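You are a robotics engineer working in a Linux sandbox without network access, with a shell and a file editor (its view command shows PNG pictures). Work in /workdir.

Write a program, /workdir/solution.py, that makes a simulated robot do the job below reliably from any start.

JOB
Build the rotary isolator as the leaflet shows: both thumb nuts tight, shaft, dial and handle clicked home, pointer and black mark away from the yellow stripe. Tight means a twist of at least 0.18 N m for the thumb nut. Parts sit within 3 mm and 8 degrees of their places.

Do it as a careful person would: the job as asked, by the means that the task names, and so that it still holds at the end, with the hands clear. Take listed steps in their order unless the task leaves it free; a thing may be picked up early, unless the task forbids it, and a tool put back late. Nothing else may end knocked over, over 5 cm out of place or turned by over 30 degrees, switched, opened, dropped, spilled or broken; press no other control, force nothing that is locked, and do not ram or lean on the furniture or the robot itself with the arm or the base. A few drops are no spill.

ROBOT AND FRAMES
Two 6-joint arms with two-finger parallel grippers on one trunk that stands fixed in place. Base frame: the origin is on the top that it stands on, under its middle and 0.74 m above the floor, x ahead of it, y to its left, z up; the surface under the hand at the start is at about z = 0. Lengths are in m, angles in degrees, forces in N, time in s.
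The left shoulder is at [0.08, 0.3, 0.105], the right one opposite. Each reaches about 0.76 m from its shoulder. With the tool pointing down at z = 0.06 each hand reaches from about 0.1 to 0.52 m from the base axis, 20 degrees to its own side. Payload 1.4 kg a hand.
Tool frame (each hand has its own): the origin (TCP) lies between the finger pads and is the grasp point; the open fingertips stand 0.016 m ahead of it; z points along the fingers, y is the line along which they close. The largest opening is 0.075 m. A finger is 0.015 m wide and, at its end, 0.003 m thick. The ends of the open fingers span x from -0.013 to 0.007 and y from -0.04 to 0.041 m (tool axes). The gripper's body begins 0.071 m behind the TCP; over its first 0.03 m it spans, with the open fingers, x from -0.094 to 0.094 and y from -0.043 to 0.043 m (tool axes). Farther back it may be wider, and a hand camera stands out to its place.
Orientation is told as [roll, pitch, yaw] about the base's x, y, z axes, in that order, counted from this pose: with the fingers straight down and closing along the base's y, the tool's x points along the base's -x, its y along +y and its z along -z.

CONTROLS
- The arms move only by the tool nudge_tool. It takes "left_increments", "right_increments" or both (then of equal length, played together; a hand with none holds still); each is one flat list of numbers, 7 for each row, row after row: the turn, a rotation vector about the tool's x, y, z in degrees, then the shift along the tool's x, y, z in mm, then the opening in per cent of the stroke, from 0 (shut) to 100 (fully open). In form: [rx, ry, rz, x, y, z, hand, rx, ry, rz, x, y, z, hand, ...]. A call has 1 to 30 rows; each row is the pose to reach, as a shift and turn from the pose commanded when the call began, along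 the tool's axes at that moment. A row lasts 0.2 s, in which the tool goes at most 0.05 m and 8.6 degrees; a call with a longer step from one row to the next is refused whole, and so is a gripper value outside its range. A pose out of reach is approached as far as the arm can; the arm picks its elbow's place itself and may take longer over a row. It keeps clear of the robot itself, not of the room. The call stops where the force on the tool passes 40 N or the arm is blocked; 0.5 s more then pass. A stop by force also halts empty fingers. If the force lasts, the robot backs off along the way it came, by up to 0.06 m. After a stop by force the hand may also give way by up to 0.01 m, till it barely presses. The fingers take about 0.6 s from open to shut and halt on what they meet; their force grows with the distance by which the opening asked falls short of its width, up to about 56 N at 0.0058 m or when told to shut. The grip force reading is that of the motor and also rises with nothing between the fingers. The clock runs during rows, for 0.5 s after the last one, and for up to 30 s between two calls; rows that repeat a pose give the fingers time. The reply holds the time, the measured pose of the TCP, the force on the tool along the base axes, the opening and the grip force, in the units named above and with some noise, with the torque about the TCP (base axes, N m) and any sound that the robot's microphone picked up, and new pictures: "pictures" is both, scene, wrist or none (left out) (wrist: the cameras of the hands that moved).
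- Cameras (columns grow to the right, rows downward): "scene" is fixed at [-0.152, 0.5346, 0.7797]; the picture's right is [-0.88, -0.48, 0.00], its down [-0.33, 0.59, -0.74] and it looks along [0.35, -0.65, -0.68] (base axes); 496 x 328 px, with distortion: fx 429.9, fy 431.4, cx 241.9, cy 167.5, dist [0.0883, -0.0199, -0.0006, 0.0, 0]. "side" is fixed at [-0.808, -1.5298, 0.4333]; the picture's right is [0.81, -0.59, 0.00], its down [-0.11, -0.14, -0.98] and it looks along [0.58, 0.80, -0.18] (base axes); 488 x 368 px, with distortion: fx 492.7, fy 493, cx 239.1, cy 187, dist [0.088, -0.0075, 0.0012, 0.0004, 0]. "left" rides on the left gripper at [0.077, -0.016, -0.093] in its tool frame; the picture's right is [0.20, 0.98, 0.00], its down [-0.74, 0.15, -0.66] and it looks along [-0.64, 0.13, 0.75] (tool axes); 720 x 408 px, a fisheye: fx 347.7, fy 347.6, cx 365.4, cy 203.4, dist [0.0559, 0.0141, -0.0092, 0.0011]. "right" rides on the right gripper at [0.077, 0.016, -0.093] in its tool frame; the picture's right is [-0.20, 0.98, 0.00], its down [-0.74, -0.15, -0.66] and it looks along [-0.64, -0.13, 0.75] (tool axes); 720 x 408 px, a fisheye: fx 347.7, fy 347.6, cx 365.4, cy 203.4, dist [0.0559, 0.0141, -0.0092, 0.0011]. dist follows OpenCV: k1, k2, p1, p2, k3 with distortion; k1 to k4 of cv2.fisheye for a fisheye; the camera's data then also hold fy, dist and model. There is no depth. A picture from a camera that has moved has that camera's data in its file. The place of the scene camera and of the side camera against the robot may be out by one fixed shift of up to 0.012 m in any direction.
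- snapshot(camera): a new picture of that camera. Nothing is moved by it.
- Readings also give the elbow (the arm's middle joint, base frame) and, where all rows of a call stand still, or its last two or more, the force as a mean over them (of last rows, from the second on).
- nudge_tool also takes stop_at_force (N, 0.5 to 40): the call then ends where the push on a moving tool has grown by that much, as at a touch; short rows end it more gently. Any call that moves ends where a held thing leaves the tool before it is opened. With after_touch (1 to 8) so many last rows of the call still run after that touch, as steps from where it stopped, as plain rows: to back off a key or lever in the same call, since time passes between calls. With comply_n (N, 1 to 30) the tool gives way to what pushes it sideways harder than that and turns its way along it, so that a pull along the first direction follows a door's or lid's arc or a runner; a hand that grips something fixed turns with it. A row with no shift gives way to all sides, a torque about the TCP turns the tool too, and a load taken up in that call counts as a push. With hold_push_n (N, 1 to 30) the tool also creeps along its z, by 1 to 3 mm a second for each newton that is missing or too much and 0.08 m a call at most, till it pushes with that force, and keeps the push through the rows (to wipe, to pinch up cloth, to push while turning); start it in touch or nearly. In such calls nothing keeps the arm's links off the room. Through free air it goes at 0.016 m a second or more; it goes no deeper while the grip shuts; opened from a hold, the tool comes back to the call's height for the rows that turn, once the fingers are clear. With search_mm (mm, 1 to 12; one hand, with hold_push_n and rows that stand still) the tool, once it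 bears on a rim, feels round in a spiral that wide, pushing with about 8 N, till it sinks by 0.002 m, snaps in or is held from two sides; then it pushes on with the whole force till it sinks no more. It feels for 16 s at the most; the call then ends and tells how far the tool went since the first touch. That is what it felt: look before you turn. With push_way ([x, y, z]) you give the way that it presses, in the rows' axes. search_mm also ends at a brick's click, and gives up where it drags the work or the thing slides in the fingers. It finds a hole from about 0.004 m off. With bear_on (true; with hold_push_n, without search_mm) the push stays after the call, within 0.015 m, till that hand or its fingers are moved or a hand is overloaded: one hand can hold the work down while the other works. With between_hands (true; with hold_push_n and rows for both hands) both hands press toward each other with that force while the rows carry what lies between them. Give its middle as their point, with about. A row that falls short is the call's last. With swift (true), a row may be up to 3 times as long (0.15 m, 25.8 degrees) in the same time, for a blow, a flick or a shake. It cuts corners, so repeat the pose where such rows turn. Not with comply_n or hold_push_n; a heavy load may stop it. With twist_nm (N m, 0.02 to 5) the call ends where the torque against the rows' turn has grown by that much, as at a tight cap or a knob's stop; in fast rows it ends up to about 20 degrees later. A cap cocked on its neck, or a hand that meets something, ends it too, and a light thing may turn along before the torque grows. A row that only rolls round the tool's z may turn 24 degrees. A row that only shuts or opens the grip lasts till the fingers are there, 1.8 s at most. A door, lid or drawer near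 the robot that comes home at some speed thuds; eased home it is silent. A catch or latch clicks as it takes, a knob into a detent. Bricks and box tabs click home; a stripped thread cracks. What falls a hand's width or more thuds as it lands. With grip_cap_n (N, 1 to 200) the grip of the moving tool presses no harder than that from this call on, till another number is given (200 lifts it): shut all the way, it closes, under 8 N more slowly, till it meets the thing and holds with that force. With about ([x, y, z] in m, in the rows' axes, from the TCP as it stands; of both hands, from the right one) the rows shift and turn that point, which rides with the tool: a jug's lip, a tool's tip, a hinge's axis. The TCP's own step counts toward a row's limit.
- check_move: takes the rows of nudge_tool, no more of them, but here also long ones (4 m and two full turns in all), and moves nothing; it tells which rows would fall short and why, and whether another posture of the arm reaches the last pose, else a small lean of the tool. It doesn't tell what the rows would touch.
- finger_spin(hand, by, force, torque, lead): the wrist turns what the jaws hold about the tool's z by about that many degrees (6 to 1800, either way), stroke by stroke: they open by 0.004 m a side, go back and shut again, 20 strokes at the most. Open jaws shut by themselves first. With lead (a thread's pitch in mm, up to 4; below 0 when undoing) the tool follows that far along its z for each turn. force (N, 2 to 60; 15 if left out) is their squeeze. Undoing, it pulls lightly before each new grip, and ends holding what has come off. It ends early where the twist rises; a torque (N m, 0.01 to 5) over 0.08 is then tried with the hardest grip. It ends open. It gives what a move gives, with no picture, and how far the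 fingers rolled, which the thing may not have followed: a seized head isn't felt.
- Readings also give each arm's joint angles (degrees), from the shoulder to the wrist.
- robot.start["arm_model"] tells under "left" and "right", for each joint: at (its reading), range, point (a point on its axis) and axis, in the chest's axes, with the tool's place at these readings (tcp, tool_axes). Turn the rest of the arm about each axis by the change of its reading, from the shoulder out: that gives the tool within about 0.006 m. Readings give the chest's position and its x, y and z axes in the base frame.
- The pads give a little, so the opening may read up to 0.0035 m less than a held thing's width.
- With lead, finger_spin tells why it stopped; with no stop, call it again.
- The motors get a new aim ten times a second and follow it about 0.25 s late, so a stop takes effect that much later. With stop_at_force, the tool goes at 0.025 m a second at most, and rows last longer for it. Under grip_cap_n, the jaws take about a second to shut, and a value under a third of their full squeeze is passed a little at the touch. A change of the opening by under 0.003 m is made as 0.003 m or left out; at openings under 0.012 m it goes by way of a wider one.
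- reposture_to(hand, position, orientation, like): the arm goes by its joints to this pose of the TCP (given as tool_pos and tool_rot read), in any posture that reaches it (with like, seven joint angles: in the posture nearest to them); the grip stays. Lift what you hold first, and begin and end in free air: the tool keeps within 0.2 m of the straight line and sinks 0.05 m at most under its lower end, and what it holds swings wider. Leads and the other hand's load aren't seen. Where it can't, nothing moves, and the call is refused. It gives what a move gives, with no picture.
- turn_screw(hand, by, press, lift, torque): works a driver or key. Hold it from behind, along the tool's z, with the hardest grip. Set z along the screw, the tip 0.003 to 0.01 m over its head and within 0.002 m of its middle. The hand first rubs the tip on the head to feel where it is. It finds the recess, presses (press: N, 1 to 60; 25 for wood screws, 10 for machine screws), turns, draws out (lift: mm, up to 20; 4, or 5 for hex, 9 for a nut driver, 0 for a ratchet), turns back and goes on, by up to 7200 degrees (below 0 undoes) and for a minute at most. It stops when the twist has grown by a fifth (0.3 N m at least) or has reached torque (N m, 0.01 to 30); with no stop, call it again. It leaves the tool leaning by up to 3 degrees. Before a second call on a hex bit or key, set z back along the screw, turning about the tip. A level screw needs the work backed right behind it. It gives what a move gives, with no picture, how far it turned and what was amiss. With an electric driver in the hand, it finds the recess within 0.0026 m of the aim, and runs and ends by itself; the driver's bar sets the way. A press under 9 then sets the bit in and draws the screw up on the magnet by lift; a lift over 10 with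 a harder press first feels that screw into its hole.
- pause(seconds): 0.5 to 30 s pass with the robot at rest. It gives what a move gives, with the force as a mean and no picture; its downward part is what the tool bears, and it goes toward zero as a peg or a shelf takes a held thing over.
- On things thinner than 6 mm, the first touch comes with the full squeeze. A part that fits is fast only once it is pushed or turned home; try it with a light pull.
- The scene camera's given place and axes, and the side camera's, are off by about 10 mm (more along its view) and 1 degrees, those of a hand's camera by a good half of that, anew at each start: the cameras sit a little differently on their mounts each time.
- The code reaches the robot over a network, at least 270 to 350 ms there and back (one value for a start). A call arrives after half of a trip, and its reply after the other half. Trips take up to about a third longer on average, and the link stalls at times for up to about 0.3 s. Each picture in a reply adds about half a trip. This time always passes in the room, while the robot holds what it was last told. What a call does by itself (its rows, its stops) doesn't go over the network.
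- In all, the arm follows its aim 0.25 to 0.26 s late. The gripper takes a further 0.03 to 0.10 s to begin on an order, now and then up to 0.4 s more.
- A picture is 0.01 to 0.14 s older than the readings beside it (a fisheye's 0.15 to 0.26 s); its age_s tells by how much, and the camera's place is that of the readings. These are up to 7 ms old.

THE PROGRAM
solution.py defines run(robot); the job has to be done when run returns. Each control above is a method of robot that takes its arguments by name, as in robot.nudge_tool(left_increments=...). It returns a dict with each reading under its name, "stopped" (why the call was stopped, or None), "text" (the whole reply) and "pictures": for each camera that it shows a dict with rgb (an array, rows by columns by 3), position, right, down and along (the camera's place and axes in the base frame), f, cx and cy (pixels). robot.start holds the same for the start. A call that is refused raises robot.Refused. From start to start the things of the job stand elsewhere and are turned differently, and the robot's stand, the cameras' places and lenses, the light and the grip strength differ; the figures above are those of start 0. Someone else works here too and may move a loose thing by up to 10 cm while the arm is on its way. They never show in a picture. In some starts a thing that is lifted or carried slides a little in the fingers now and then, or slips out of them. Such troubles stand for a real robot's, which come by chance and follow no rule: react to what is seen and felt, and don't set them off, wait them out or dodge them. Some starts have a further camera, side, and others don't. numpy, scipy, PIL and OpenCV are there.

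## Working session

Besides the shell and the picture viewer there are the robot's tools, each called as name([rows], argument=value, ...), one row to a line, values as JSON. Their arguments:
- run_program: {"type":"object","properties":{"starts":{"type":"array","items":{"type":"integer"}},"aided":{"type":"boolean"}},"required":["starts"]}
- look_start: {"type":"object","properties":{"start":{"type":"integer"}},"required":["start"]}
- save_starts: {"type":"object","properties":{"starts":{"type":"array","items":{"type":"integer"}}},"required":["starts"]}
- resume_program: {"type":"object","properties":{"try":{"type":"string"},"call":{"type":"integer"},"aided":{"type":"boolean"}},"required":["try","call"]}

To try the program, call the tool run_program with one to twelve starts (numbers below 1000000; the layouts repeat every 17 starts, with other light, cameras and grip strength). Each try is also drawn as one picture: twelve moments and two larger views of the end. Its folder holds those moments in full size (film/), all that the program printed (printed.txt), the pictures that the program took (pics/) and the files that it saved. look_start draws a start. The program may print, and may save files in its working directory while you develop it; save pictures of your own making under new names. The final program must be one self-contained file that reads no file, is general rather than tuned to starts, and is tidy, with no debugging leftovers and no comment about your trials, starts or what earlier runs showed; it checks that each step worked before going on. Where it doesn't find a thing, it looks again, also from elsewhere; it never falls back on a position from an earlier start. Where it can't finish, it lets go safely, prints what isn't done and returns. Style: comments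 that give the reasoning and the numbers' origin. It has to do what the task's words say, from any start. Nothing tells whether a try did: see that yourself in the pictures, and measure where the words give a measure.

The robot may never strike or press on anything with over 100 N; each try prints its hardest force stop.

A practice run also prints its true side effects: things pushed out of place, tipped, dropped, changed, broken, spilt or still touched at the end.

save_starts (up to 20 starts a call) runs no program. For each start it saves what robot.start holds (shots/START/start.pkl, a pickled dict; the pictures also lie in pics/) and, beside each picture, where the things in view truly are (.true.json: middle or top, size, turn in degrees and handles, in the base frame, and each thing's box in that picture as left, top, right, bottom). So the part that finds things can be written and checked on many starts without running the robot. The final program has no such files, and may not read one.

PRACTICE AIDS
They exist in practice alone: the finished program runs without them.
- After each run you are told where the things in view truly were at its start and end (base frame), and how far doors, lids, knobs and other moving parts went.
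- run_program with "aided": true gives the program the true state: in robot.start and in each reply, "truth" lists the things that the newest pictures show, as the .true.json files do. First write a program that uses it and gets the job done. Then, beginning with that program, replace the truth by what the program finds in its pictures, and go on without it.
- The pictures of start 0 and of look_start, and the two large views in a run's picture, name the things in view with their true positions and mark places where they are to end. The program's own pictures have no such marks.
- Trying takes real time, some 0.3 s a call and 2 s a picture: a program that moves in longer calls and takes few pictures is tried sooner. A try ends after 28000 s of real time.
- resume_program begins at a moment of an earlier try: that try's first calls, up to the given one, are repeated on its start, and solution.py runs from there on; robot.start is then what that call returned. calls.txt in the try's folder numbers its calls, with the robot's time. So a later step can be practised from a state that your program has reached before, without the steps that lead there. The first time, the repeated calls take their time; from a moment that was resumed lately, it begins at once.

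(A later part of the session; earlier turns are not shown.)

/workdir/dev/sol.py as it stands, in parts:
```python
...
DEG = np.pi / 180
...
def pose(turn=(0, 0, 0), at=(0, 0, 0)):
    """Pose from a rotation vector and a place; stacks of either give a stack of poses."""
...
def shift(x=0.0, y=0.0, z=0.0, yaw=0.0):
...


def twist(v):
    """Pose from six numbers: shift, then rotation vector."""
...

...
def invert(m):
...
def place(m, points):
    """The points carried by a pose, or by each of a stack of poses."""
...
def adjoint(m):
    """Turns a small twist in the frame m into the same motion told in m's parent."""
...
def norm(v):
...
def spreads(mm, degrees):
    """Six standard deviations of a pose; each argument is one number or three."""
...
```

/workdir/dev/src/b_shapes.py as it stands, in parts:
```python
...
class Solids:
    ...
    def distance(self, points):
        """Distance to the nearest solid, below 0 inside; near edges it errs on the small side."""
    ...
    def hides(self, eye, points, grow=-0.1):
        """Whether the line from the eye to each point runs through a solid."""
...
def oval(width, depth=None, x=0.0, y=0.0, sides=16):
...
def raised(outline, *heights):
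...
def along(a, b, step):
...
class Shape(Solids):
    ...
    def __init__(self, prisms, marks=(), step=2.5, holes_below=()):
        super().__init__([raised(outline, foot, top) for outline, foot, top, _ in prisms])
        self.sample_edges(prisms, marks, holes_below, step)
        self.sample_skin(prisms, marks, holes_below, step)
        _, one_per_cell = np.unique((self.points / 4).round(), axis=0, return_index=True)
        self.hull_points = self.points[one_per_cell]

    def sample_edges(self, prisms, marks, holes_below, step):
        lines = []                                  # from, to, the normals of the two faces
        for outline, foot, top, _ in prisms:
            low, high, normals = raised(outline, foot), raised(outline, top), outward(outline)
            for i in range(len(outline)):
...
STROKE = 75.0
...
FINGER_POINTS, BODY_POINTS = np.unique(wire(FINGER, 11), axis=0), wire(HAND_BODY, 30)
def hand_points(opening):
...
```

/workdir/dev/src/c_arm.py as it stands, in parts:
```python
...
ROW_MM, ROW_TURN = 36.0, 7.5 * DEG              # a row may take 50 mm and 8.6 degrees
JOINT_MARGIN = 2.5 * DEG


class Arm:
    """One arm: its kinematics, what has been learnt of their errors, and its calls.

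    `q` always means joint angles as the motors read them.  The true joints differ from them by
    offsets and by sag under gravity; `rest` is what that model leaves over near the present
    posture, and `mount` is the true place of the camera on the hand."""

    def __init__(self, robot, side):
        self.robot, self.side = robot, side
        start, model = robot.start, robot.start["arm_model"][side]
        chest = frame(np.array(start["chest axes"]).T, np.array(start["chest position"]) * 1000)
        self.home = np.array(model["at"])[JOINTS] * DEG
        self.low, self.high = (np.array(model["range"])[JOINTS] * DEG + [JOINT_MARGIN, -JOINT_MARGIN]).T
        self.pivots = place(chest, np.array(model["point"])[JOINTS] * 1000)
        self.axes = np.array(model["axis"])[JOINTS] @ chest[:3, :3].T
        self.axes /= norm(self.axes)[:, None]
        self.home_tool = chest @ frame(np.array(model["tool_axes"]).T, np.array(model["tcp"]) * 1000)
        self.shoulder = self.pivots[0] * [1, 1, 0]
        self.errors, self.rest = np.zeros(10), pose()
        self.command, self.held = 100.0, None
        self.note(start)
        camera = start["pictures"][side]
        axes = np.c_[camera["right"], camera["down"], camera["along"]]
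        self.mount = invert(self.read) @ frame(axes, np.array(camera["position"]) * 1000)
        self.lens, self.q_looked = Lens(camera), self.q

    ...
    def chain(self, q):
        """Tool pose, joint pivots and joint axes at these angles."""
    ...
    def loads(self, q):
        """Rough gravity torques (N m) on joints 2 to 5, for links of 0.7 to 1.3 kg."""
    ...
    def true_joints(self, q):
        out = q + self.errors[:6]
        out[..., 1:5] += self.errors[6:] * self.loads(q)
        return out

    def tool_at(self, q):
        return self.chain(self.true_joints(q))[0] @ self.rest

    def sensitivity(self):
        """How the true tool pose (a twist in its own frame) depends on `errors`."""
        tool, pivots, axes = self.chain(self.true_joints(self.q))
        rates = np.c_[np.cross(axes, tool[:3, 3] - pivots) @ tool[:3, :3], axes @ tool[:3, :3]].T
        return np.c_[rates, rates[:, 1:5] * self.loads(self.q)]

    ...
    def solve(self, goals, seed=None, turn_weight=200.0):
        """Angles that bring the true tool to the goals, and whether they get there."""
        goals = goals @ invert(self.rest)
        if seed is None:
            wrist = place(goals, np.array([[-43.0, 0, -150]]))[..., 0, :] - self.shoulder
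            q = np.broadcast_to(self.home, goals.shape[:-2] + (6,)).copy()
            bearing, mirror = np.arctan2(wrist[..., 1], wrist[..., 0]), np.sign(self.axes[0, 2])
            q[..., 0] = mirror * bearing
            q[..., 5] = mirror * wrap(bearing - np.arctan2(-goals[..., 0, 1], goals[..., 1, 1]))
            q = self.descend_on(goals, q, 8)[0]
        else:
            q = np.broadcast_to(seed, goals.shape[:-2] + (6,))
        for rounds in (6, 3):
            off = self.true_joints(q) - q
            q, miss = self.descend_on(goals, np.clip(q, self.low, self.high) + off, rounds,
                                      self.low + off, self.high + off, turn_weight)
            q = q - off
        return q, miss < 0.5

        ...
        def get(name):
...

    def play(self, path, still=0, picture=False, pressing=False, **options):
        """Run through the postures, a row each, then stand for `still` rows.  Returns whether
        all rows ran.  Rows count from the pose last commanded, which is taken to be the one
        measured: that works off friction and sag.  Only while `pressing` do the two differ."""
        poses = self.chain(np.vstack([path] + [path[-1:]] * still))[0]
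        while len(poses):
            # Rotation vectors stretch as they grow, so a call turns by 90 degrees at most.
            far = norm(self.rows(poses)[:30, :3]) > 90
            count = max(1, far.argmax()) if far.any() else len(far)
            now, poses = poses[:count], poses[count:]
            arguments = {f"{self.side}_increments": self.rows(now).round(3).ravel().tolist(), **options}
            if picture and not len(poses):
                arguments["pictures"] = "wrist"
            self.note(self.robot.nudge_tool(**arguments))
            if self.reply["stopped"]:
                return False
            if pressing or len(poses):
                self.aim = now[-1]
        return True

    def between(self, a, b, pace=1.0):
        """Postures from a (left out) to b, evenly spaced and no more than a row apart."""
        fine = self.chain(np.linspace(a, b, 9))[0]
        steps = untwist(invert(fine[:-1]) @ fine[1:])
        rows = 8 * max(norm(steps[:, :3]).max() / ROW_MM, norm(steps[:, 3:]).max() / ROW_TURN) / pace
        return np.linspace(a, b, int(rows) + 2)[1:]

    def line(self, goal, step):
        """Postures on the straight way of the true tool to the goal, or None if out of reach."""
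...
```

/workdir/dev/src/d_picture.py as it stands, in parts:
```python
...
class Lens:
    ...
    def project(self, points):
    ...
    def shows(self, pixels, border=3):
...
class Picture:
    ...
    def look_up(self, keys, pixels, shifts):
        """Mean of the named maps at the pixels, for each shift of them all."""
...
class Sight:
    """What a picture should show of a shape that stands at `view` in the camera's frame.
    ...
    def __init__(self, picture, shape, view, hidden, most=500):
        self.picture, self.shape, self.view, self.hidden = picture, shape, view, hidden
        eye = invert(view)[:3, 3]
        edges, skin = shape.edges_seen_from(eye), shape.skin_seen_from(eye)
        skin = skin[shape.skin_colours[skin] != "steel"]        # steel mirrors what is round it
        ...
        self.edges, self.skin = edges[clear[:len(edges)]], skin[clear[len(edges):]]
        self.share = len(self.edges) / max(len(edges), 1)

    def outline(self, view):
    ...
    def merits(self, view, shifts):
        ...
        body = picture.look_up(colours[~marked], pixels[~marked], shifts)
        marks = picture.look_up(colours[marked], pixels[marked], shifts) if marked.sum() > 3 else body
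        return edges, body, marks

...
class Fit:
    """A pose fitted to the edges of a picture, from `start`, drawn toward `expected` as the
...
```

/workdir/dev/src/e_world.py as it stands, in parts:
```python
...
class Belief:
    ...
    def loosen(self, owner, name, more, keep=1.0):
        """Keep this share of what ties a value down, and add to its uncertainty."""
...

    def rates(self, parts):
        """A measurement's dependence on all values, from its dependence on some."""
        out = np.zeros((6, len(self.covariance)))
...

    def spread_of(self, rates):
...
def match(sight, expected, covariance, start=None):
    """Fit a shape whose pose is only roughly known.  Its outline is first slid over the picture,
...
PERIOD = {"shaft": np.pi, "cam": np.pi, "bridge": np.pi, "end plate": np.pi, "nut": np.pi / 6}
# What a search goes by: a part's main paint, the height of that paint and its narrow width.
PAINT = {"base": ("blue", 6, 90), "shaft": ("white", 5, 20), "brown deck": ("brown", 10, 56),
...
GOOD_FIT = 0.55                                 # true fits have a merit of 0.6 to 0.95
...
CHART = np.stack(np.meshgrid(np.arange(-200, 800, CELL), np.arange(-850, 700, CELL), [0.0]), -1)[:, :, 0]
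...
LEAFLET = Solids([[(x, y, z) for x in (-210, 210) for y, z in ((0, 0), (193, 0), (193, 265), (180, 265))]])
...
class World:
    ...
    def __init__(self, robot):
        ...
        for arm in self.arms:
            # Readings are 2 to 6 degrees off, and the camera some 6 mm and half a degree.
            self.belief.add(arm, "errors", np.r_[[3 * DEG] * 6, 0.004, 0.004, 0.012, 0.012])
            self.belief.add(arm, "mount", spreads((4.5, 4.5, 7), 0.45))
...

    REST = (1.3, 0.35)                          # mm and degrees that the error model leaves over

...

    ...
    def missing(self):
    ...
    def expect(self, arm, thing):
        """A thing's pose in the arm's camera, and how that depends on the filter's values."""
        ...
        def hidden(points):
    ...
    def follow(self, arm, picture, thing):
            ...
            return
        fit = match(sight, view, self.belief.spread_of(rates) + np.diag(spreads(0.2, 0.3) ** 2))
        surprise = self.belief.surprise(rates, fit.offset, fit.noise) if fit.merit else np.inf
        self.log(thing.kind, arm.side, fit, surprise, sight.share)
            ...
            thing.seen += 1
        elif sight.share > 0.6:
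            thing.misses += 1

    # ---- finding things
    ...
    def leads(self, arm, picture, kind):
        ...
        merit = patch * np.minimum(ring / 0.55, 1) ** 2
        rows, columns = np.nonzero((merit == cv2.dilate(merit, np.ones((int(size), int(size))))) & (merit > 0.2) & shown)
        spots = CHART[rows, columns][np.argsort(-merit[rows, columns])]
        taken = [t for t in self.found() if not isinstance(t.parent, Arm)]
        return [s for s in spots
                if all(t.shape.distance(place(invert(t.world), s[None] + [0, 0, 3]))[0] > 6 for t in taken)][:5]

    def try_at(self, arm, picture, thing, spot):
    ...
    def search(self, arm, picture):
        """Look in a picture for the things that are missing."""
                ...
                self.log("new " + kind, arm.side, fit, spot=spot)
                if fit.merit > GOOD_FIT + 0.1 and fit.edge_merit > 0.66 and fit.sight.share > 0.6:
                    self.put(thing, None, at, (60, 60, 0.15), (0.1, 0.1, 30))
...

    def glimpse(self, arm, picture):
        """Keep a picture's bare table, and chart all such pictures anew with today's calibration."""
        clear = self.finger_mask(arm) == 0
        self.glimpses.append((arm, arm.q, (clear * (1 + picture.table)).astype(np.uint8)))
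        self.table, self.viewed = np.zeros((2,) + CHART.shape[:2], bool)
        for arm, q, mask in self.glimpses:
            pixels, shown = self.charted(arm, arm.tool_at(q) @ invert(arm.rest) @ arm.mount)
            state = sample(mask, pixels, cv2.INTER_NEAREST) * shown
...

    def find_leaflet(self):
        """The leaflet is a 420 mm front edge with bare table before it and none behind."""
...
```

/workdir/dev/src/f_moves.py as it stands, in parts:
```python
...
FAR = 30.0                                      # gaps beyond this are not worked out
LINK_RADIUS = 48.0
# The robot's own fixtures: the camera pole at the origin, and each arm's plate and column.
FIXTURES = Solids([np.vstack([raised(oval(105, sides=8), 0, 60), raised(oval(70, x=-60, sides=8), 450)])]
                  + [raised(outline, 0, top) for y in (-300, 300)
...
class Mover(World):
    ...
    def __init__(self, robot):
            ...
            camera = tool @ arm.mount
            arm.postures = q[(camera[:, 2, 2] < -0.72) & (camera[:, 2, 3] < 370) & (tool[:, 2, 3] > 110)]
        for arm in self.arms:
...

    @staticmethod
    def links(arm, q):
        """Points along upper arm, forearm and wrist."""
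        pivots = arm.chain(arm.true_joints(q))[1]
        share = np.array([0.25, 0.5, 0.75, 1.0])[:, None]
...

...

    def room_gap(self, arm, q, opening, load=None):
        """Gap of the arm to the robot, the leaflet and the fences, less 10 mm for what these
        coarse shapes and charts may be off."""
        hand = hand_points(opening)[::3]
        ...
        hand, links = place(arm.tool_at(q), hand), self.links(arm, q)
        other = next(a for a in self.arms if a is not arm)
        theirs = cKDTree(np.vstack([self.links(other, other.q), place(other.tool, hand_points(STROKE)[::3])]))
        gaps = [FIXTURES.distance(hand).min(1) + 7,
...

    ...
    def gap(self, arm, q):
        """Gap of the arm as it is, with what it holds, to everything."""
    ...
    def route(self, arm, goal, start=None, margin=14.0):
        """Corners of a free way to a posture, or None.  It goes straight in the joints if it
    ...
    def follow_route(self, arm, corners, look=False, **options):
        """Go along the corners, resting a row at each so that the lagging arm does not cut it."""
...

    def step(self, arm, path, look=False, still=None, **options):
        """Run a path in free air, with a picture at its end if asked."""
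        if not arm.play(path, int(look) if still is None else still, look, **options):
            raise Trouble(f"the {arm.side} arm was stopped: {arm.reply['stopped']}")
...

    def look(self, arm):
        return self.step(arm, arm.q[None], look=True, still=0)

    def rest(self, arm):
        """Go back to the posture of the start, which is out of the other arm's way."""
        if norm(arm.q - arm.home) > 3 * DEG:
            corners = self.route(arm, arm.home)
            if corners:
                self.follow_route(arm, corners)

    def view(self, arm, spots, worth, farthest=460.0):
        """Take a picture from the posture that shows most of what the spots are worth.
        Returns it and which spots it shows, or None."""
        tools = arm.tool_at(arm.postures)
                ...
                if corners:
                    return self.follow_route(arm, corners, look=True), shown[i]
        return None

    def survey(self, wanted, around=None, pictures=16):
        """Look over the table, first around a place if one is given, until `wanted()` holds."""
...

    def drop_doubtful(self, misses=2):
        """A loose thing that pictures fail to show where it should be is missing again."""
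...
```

```bash
cd /workdir/dev; sed -i '/^fit(b)/,$d' t8.py; echo "fit(b+['bt','br'])" >> t8.py; for a in "008_start2 right" "008_start2 left" "008_start24 right" "008_start24 left" "008_start32 right" "008_start32 left"; do python t8.py $a | tail -2; done
```

```text
['off', 'sag', 'mt', 'mr', 'bt', 'br'] cost 32 rms [0.79 1.36 2.04 0.36 0.48 0.3 ]
     {'off': [-1.32, 0.09, 0.09, -2.84, -4.95, 2.32], 'sag': [0.03, 0.02, 0.62, -0.25], 'mt': [-0.56, 1.17, -3.14], 'mr': [0.05, -0.19, 0.0], 'bt': [-7.94, -7.81, -4.64], 'br': [-0.65, -1.2]}
['off', 'sag', 'mt', 'mr', 'bt', 'br'] cost 4 rms [0.17 0.09 0.07 0.01 0.06 0.03]
     {'off': [0.38, 0.33, -1.4, -3.47, 0.72, 1.15], 'sag': [0.08, 0.3, 0.38, 0.41], 'mt': [-0.4, 0.9, -0.41], 'mr': [-0.21, -0.25, -0.07], 'bt': [-10.66, 1.33, 0.47], 'br': [-0.27, -1.12]}
['off', 'sag', 'mt', 'mr', 'bt', 'br'] cost 23 rms [0.96 0.77 0.53 0.28 0.22 0.22]
     {'off': [1.16, 0.5, -0.85, 3.39, 3.71, -0.57], 'sag': [0.02, 0.18, 0.43, 0.63], 'mt': [0.57, 0.14, -1.73], 'mr': [0.15, -0.14, -0.02], 'bt': [16.96, 4.16, -5.2], 'br': [0.07, -1.0]}
['off', 'sag', 'mt', 'mr', 'bt', 'br'] cost 1 rms [0.07 0.01 0.03 0.01 0.02 0.  ]
     {'off': [1.96, 0.3, -0.12, -0.31, 1.12, 0.83], 'sag': [0.05, -0.03, 0.0, -0.03], 'mt': [-0.24, 0.02, -0.15], 'mr': [0.01, 0.07, -0.02], 'bt': [-1.43, -1.12, -0.17], 'br': [0.28, -0.4]}
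['off', 'sag', 'mt', 'mr', 'bt', 'br'] cost 15 rms [1.38 1.12 0.64 0.3  0.2  0.32]
     {'off': [-0.44, 0.55, 0.05, -0.81, -1.12, 0.85], 'sag': [-0.06, -0.07, 0.48, 0.14], 'mt': [-0.69, 0.74, -2.14], 'mr': [0.29, -0.3, -0.01], 'bt': [-2.22, -0.78, -4.02], 'br': [-0.07, -0.95]}
['off', 'sag', 'mt', 'mr', 'bt', 'br'] cost 8 rms [0.68 1.36 1.03 0.34 0.18 0.28]
     {'off': [-0.38, 0.79, 0.43, 0.51, -1.37, 0.18], 'sag': [-0.01, 0.01, -0.18, 0.42], 'mt': [0.44, 1.1, -0.67], 'mr': [-0.1, -0.4, -0.05], 'bt': [4.6, 1.64, 0.14], 'br': [0.25, -1.62]}
```

```bash
cd /workdir/dev; python - <<'E'
def sub(f,pairs):
    s=open('src/'+f).read()
    for a,b in pairs:
        assert s.count(a)==1,(f,a,s.count(a))
        s=s.replace(a,b)
    open('src/'+f,'w').write(s)
sub('c_arm.py',[
('''    offsets and by sag under gravity; `rest` is what that model leaves over near the present
    posture, and `mount` is the true place of the camera on the hand."""''',
'''    offsets and by sag under gravity, and the arm's foot is shifted and tilted: these are its 6, 4
    and 6 `errors`.  `rest` is what that model leaves over near the present posture, and `mount`
    is the true place of the camera on the hand."""'''),
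("JOINT_MARGIN = 2.5 * DEG\n","JOINT_MARGIN = 1.5 * DEG\nSTICTION = 0.17 * DEG                           # a joint starts to move this far behind its aim\n"),
("self.errors, self.rest = np.zeros(10), pose()\n        self.command, self.held = 100.0, None","self.errors, self.rest = np.zeros(16), pose()\n        self.command, self.held, self.slack = 100.0, None, np.zeros(6)"),
("self.errors[6:] * self.loads(q)\n        return out\n","self.errors[6:10] * self.loads(q)\n        return out\n\n    @property\n    def foot(self):\n        return pose(at=self.shoulder) @ twist(self.errors[10:]) @ pose(at=-self.shoulder)\n"),
("return self.chain(self.true_joints(q))[0] @ self.rest","return self.foot @ self.chain(self.true_joints(q))[0] @ self.rest"),
("return np.c_[rates, rates[:, 1:5] * self.loads(self.q)]","return np.c_[rates, rates[:, 1:5] * self.loads(self.q), adjoint(invert(tool) @ pose(at=self.shoulder))]"),
("goals = goals @ invert(self.rest)","goals = invert(self.foot) @ goals @ invert(self.rest)"),
('''    def play(self, path, still=0, picture=False, pressing=False, **options):
        """Run through the postures, a row each, then stand for `still` rows.  Returns whether
        all rows ran.''','''    def play(self, path, still=0, picture=False, pressing=False, opening=None, **options):
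        """Run through the postures, a row each, then stand for `still` rows, in which the
        fingers go to the `opening` if one is given.  Returns whether all rows ran.'''),
('''  Rows count from the pose last commanded, which is taken to be the one
        measured: that works off friction and sag.  Only while `pressing` do the two differ."""
        poses = self.chain(np.vstack([path] + [path[-1:]] * still))[0]
''','''  Rows count
        from the pose last commanded, which is taken to be the one measured: that works off
        friction and sag.  Only while `pressing` do the two differ."""
        poses, before = self.chain(np.vstack([path] + [path[-1:]] * still))[0], self.q
        commands = np.full(len(poses), self.command)
        if opening is not None:
            commands[len(path):] = min(100.0, 100 * opening / STROKE)
'''),
('''            far = norm(self.rows(poses)[:30, :3]) > 90
            count = max(1, far.argmax()) if far.any() else len(far)
            now, poses = poses[:count], poses[count:]
            arguments = {f"{self.side}_increments": self.rows(now).round(3).ravel().tolist(), **options}
''','''            rows = self.rows(poses[:30])
            far = norm(rows[:, :3]) > 90
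            count = max(1, far.argmax()) if far.any() else len(far)
            rows[:count, 6], self.command = commands[:count], commands[count - 1]
            now, poses, commands = poses[:count], poses[count:], commands[count:]
            arguments = {f"{self.side}_increments": rows[:count].round(3).ravel().tolist(), **options}
'''),
('''                self.aim = now[-1]
        return True
''','''                self.aim = now[-1]
        moved = np.abs(self.q - before) > 0.04 * DEG
        last = path[-1] - (path[-2] if len(path) > 1 else before)
        self.slack = np.where(moved, np.sign(last) * STICTION, (self.slack + path[-1] - before).clip(-STICTION, STICTION))
        return True

    def eased(self, q):
        """What to ask for so that the joints, with their friction, stop at q."""
        way = q - self.q
        return q + (np.abs(way) > 0.04 * DEG) * (np.sign(way) * STICTION - self.slack)
'''),
])
sub('b_shapes.py',[
("        self.hull_points = self.points[one_per_cell]\n","""        self.hull_points = self.points[one_per_cell]
        self.top = self.corners[:, 2].max()
        wider = (self.corners[:, None, :2] + oval(16, sides=8)).reshape(-1, 2)
        wider = wider[ConvexHull(wider).vertices]
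        self.ring = raised(np.vstack([along(a, b, 4) for a, b in zip(wider, np.roll(wider, 1, 0))]), 0)
"""),
])
sub('d_picture.py',[
("        marks = picture.look_up(colours[marked], pixels[marked], shifts) if marked.sum() > 3 else body\n",
 "        marks = picture.look_up(colours[marked], pixels[marked], shifts) if self.shows_marks else 0.8 * body\n"),
("        self.share = len(self.edges) / max(len(edges), 1)\n","        self.share, self.shows_marks = len(self.edges) / max(len(edges), 1), shape.marked[self.skin].sum() > 3\n"),
])
sub('e_world.py',[
("np.r_[[3 * DEG] * 6, 0.004, 0.004, 0.012, 0.012])","np.r_[[2.5 * DEG] * 6, 0.004, 0.004, 0.012, 0.012, spreads(8, 1.2)])"),
("# Readings are 2 to 6 degrees off, and the camera some 6 mm and half a degree.","# Readings are 2 to 6 degrees and some millimetres off, the camera 6 mm and half a degree."),
("REST = (1.3, 0.35)  ","REST = (1.1, 0.32)  "),
("# What a search goes by","# Turns that leave a part's outline the same, so that only its marks tell them apart.\nLIKE_TURNS = {\"base\": 2, \"brown deck\": 2, \"black deck\": 2, \"grey deck\": 2, \"handle\": 2, \"dial\": 4}\n# What a search goes by"),
('''        fit = match(sight, view, self.belief.spread_of(rates) + np.diag(spreads(0.2, 0.3) ** 2))
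''','''        doubt = self.belief.spread_of(rates) + np.diag(spreads(0.2, 0.3) ** 2)
        fit = match(sight, view, doubt)
        turn = self.better_turn(thing, fit)
        if turn:
            thing.pose = thing.pose @ shift(yaw=turn)
            self.belief.turn(thing, "pose", shift(yaw=turn))
            view, rates = self.expect(arm, thing)
            fit = Fit(sight, fit.view @ shift(yaw=turn), view, 2 * self.belief.spread_of(rates))
'''),
('''        elif sight.share > 0.6:
            thing.misses += 1
''','''        elif sight.share > 0.6 and np.trace(doubt[:3, :3]) < 12 ** 2:
            thing.misses += 1

    @staticmethod
    def better_turn(thing, fit):
        """The turn of a loose part, if any, at which its marks fit clearly better."""
        count = LIKE_TURNS.get(thing.kind, 1)
        if thing.parent is not None or count == 1 or fit.edge_merit < 0.45:
            return 0
        merits = []
        for k in range(count):
            view = fit.view @ shift(yaw=k * 2 * np.pi / count)
            sight = Sight(fit.sight.picture, thing.shape, view, fit.sight.hidden)
            edges, _, marks = sight.merits(view, np.zeros((1, 2), int))
            merits.append(edges[0] + marks[0] if sight.shows_marks else np.nan)
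        if np.isnan(merits[0]) or np.nanmax(merits) < merits[0] + 0.2:
            return 0
        return np.nanargmax(merits) * 2 * np.pi / count

    def refind(self, arm, picture, thing, mm, degrees):
        """Try a thing that a picture did not confirm once more, as if it had shifted this far."""
        if thing not in self.fits:
            before = self.belief.covariance.copy()
            self.belief.loosen(thing, "pose", np.diag(spreads(mm, degrees) ** 2))
            self.follow(arm, picture, thing)
            if thing not in self.fits:
                self.belief.covariance = before
        return thing in self.fits
'''),
('''    def rates(self, parts):
        """A measurement's''','''    def turn(self, owner, name, by):
        """Tell a pose's uncertainty anew after its frame has been turned."""
        slots, change = self.slots[owner, name], adjoint(invert(by))
        self.covariance[slots] = change @ self.covariance[slots]
        self.covariance[:, slots] = self.covariance[:, slots] @ change.T

    def rates(self, parts):
        """A measurement's'''),
("        rows, columns = np.nonzero((merit ==","        shown &= norm(CHART - (arm.tool @ arm.mount)[:3, 3]) < 520\n        rows, columns = np.nonzero((merit =="),
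('''        return [s for s in spots
                if all(t.shape.distance(place(invert(t.world), s[None] + [0, 0, 3]))[0] > 6 for t in taken)][:5]
''','''        for shape, at in [(t.shape, t.world) for t in taken] + [(LEAFLET, self.leaflet)]:
            if at is not None:
                spots = spots[shape.distance(place(invert(at), spots + [0, 0, 3])) > 6]
        return spots[:6]

    @staticmethod
    def ringed(fit):
        """Whether bare table shows round a part, as it does not round a drawing on the leaflet."""
        picture, shape = fit.sight.picture, fit.sight.shape
        ring = place(fit.view, shape.ring[~shape.hides(invert(fit.view)[:3, 3], shape.ring, 1.5)])
        pixels = picture.lens.project(ring[~fit.sight.hidden(ring)])
        columns, rows = pixels[picture.lens.shows(pixels)].astype(int).T
        return picture.table[rows, columns].sum() > 0.5 * len(rows)
'''),
("if fit.merit > GOOD_FIT + 0.1 and fit.edge_merit > 0.66 and fit.sight.share > 0.6:","if fit.merit > GOOD_FIT + 0.1 and fit.edge_merit > 0.66 and fit.sight.share > 0.6 and self.ringed(fit):"),
('''    def glimpse(self, arm, picture):
        """Keep a picture's bare table, and chart all such pictures anew with today's calibration."""
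''','''    def glimpse(self, arm, picture, anew=True):
        """Chart a picture's bare table; while the calibration is young, all earlier ones anew."""
'''),
('''        self.table, self.viewed = np.zeros((2,) + CHART.shape[:2], bool)
        for arm, q, mask in self.glimpses:
''','''        if anew:
            self.table, self.viewed = np.zeros((2,) + CHART.shape[:2], bool)
        for arm, q, mask in self.glimpses[0 if anew else -1:]:
'''),
])
sub('f_moves.py',[
("pivots = arm.chain(arm.true_joints(q))[1]","pivots = place(arm.foot, arm.chain(arm.true_joints(q))[1])"),
("def room_gap(self, arm, q, opening, load=None):\n        \"\"\"Gap of the arm to the robot, the leaflet and the fences, less 10 mm for what these\n        coarse shapes and charts may be off.\"\"\"",
 "def room_gap(self, arm, q, opening, load=None, parked=False):\n        \"\"\"Gap of the arm to the robot, the leaflet and the fences, less 10 mm for what these\n        coarse shapes and charts may be off.  The other arm counts as it stands, or as parked.\"\"\""),
("        theirs = cKDTree(np.vstack([self.links(other, other.q), place(other.tool, hand_points(STROKE)[::3])]))",
 "        stands = other.park if parked else other.q\n        theirs = cKDTree(np.vstack([self.links(other, stands), place(other.tool_at(stands), hand_points(STROKE)[::3])]))"),
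("still=None, **options):\n        \"\"\"Run a path in free air, with a picture at its end if asked.\"\"\"\n        if not arm.play(path, int(look) if still is None else still, look, **options):",
 "still=0, **options):\n        \"\"\"Run a path, with a picture at its end if asked; that has to wait for the arm to rest.\"\"\"\n        if not arm.play(path, max(still, 2 * look), look, **options):"),
("return self.step(arm, arm.q[None], look=True, still=0)","return self.step(arm, arm.q[None], look=True)"),
('''        """Go back to the posture of the start, which is out of the other arm's way."""
        if norm(arm.q - arm.home) > 3 * DEG:
            corners = self.route(arm, arm.home)
            if corners:
                self.follow_route(arm, corners)
''','''        """Park an arm out of the other's way."""
        if norm(arm.q - arm.park) > 3 * DEG:
            corners = self.route(arm, arm.park)
            if corners:
                self.follow_route(arm, corners)

    def choose_park(self, arm):
        """A raised posture on the arm's own side, well clear of everything."""
        hand = place(arm.tool_at(arm.postures), BODY_POINTS)
        aside = (hand[..., 1] * np.sign(arm.shoulder[1])).min(1) > 260
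        fitting = arm.postures[aside & (norm(hand[..., :2] - arm.shoulder[:2]).min(1) > 130)]
        fitting = fitting[np.argsort(norm(fitting - arm.home))[:300]]
        arm.park = fitting[np.argmax(np.minimum(self.gap(arm, fitting), 25))]
'''),
("            arm.postures = q[","            arm.park = arm.home\n            arm.postures = q["),
])
s=open('src/f_moves.py').read()
i=s.index("    def survey("); j=s.index("    def drop_doubtful")
s=s[:i]+'''    def survey(self, wanted, worth, arms, pictures):
        """Look over the table until `wanted()` holds, each time at what is worth most of the
        SPOTS; their worth falls as they are seen."""
        nearer = np.argmin([norm(SPOTS - arm.shoulder) for arm in self.arms], axis=0)
        own = {arm: nearer == i for i, arm in enumerate(self.arms)}
        arm = arms[0]
        for _ in range(pictures):
            if wanted():
                break
            beyond = (SPOTS[:, :2] @ self.fences[:, :2].T + self.fences[:, 2]).max(1) > 100
            arm = max(arms, key=lambda a: (worth * ~beyond)[own[a]].sum() * (2 if a is arm else 1))
            if self.surveyed:
                self.rest(self.other(arm))
            keep = worth > 0.01 * worth.max()
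            picture, shown = self.view(arm, SPOTS[keep], (worth * np.where(beyond, 0.3, 1))[keep])
            if picture is None:
                worth[own[arm]] *= 0.3
                continue
            worth[np.flatnonzero(keep)[shown]] *= 0.12
            self.drop_doubtful()
            self.search(arm, picture)
            self.glimpse(arm, picture, anew=not self.surveyed)
        return wanted()

    def within_reach(self):
        """Worth of the SPOTS for a search of the whole table."""
        reach = np.min([norm(SPOTS - arm.shoulder) for arm in self.arms], axis=0)
        return np.clip((620 - reach) / 150, 0, 1) * np.clip((SPOTS[:, 0] + 80) / 160, 0, 1)

    def explore(self):
        """Find the leaflet and the parts.  One arm goes first: the other stays where it is until
        the leaflet, which may stand right beside it, is on the chart."""
        worth = self.within_reach()
        for pictures in (6, 2, 2):
            self.survey(lambda: False, worth, self.arms[:1], pictures)
            self.find_leaflet()
            if self.leaflet is not None:
                break
        self.survey(lambda: False, worth, self.arms[::-1], 3)
        self.survey(lambda: not self.missing() and all(t.seen > 1 for t in self.things if t.shape.radius > 40),
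                    worth, self.arms[::-1], 10)
        self.find_leaflet()
        self.surveyed = True
        for arm in self.arms:
            self.choose_park(arm)

    def look_for(self, wanted, around):
        """Search round a place, then everywhere."""
        near = np.exp(-0.5 * (norm(SPOTS - around * [1, 1, 0]) / 80) ** 2)
        return self.survey(wanted, near, self.arms, 4) or self.survey(wanted, self.within_reach(), self.arms, 12)

'''+s[j:]
s=s.replace("        other = next(a for a in self.arms if a is not arm)\n","        other = self.other(arm)\n")
s=s.replace("    @staticmethod\n    def links(","    def other(self, arm):\n        return self.arms[arm is self.arms[0]]\n\n    @staticmethod\n    def links(")
s=s.replace("Returns it and which spots it shows, or None.","Returns it and which spots it shows.").replace("shown[i]\n        return None\n","shown[i]\n        return None, None\n")
s=s.replace("LINK_RADIUS = 48.0\n","LINK_RADIUS = 48.0\nSPOTS = CHART[::12, ::12].reshape(-1, 3)\n")
open('src/f_moves.py','w').write(s)
E
./build.sh; python t6.py 008_start2 008_start12 > /tmp/o1 & python t6.py 008_start24 008_start32; wait; cat /tmp/o1
```

```text
008_start24 13 pics 18 s
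 shift [3.9 7.6] turn 1.3 scale 0.996 missing ['bridge']
   shaft:0/-1(3) brown:1/-0(2) black:0/-0(2) grey :1/-0(3) end p:0/-0(3) dial:0/-0(3) handl:1/-0(7) cam:1/-0(3) cam:0/-1(6) cam:1/0(3) bridg:1/-0(4) bridg:1/-0(3) nut:1/-2(3) nut:0/-1(4)
   leaflet middle 589 -228 yaw -99
008_start32 13 pics 14 s
 shift [-0.5 -0.3] turn 0.1 scale 0.995 missing []
   shaft:0/-4(5) brown:1/-0(3) black:1/0(3) grey :1/-0(4) end p:1/-0(1) dial:1/1(4) handl:1/1(4) cam:1/0(4) cam:1/0(2) cam:0/-0(4) bridg:0/0(8) bridg:1/0(1) bridg:1/-0(1) nut:0/0(5) nut:1/1(2)
   leaflet middle 566 -103 yaw -92
008_start2 13 pics 15 s
 shift [ -0.8 -18.1] turn -2.9 scale 0.995 missing []
   base:0/-0(6) shaft:0/0(3) brown:0/-0(4) black:1/0(4) grey :1/0(4) end p:1/-1(3) dial:1/-0(4) handl:1/-0(4) cam:0/-0(5) cam:0/-0(5) cam:1/-0(3) bridg:1/-0(5) bridg:0/-0(5) bridg:0/-0(5) nut:1/1(4) nut:0/-2(5)
   leaflet middle 575 -71 yaw -87
008_start12 5 pics 10 s
 shift [ -3.5 -14.4] turn -1.9 scale 1.005 missing []
   base:0/-0(3) shaft:2/2(1) brown:3/-1(2) black:3/-0(2) grey :10/-2(1) end p:2/0(2) dial:1/-0(3) handl:1/0(1) cam:1/-1(2) cam:2/0(3) cam:1/1(2) bridg:2/-0(2) bridg:1/-0(3) bridg:3/0(2) nut:0/-10(1) nut:1/-4(1)
   leaflet middle 506 24 yaw -44
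```

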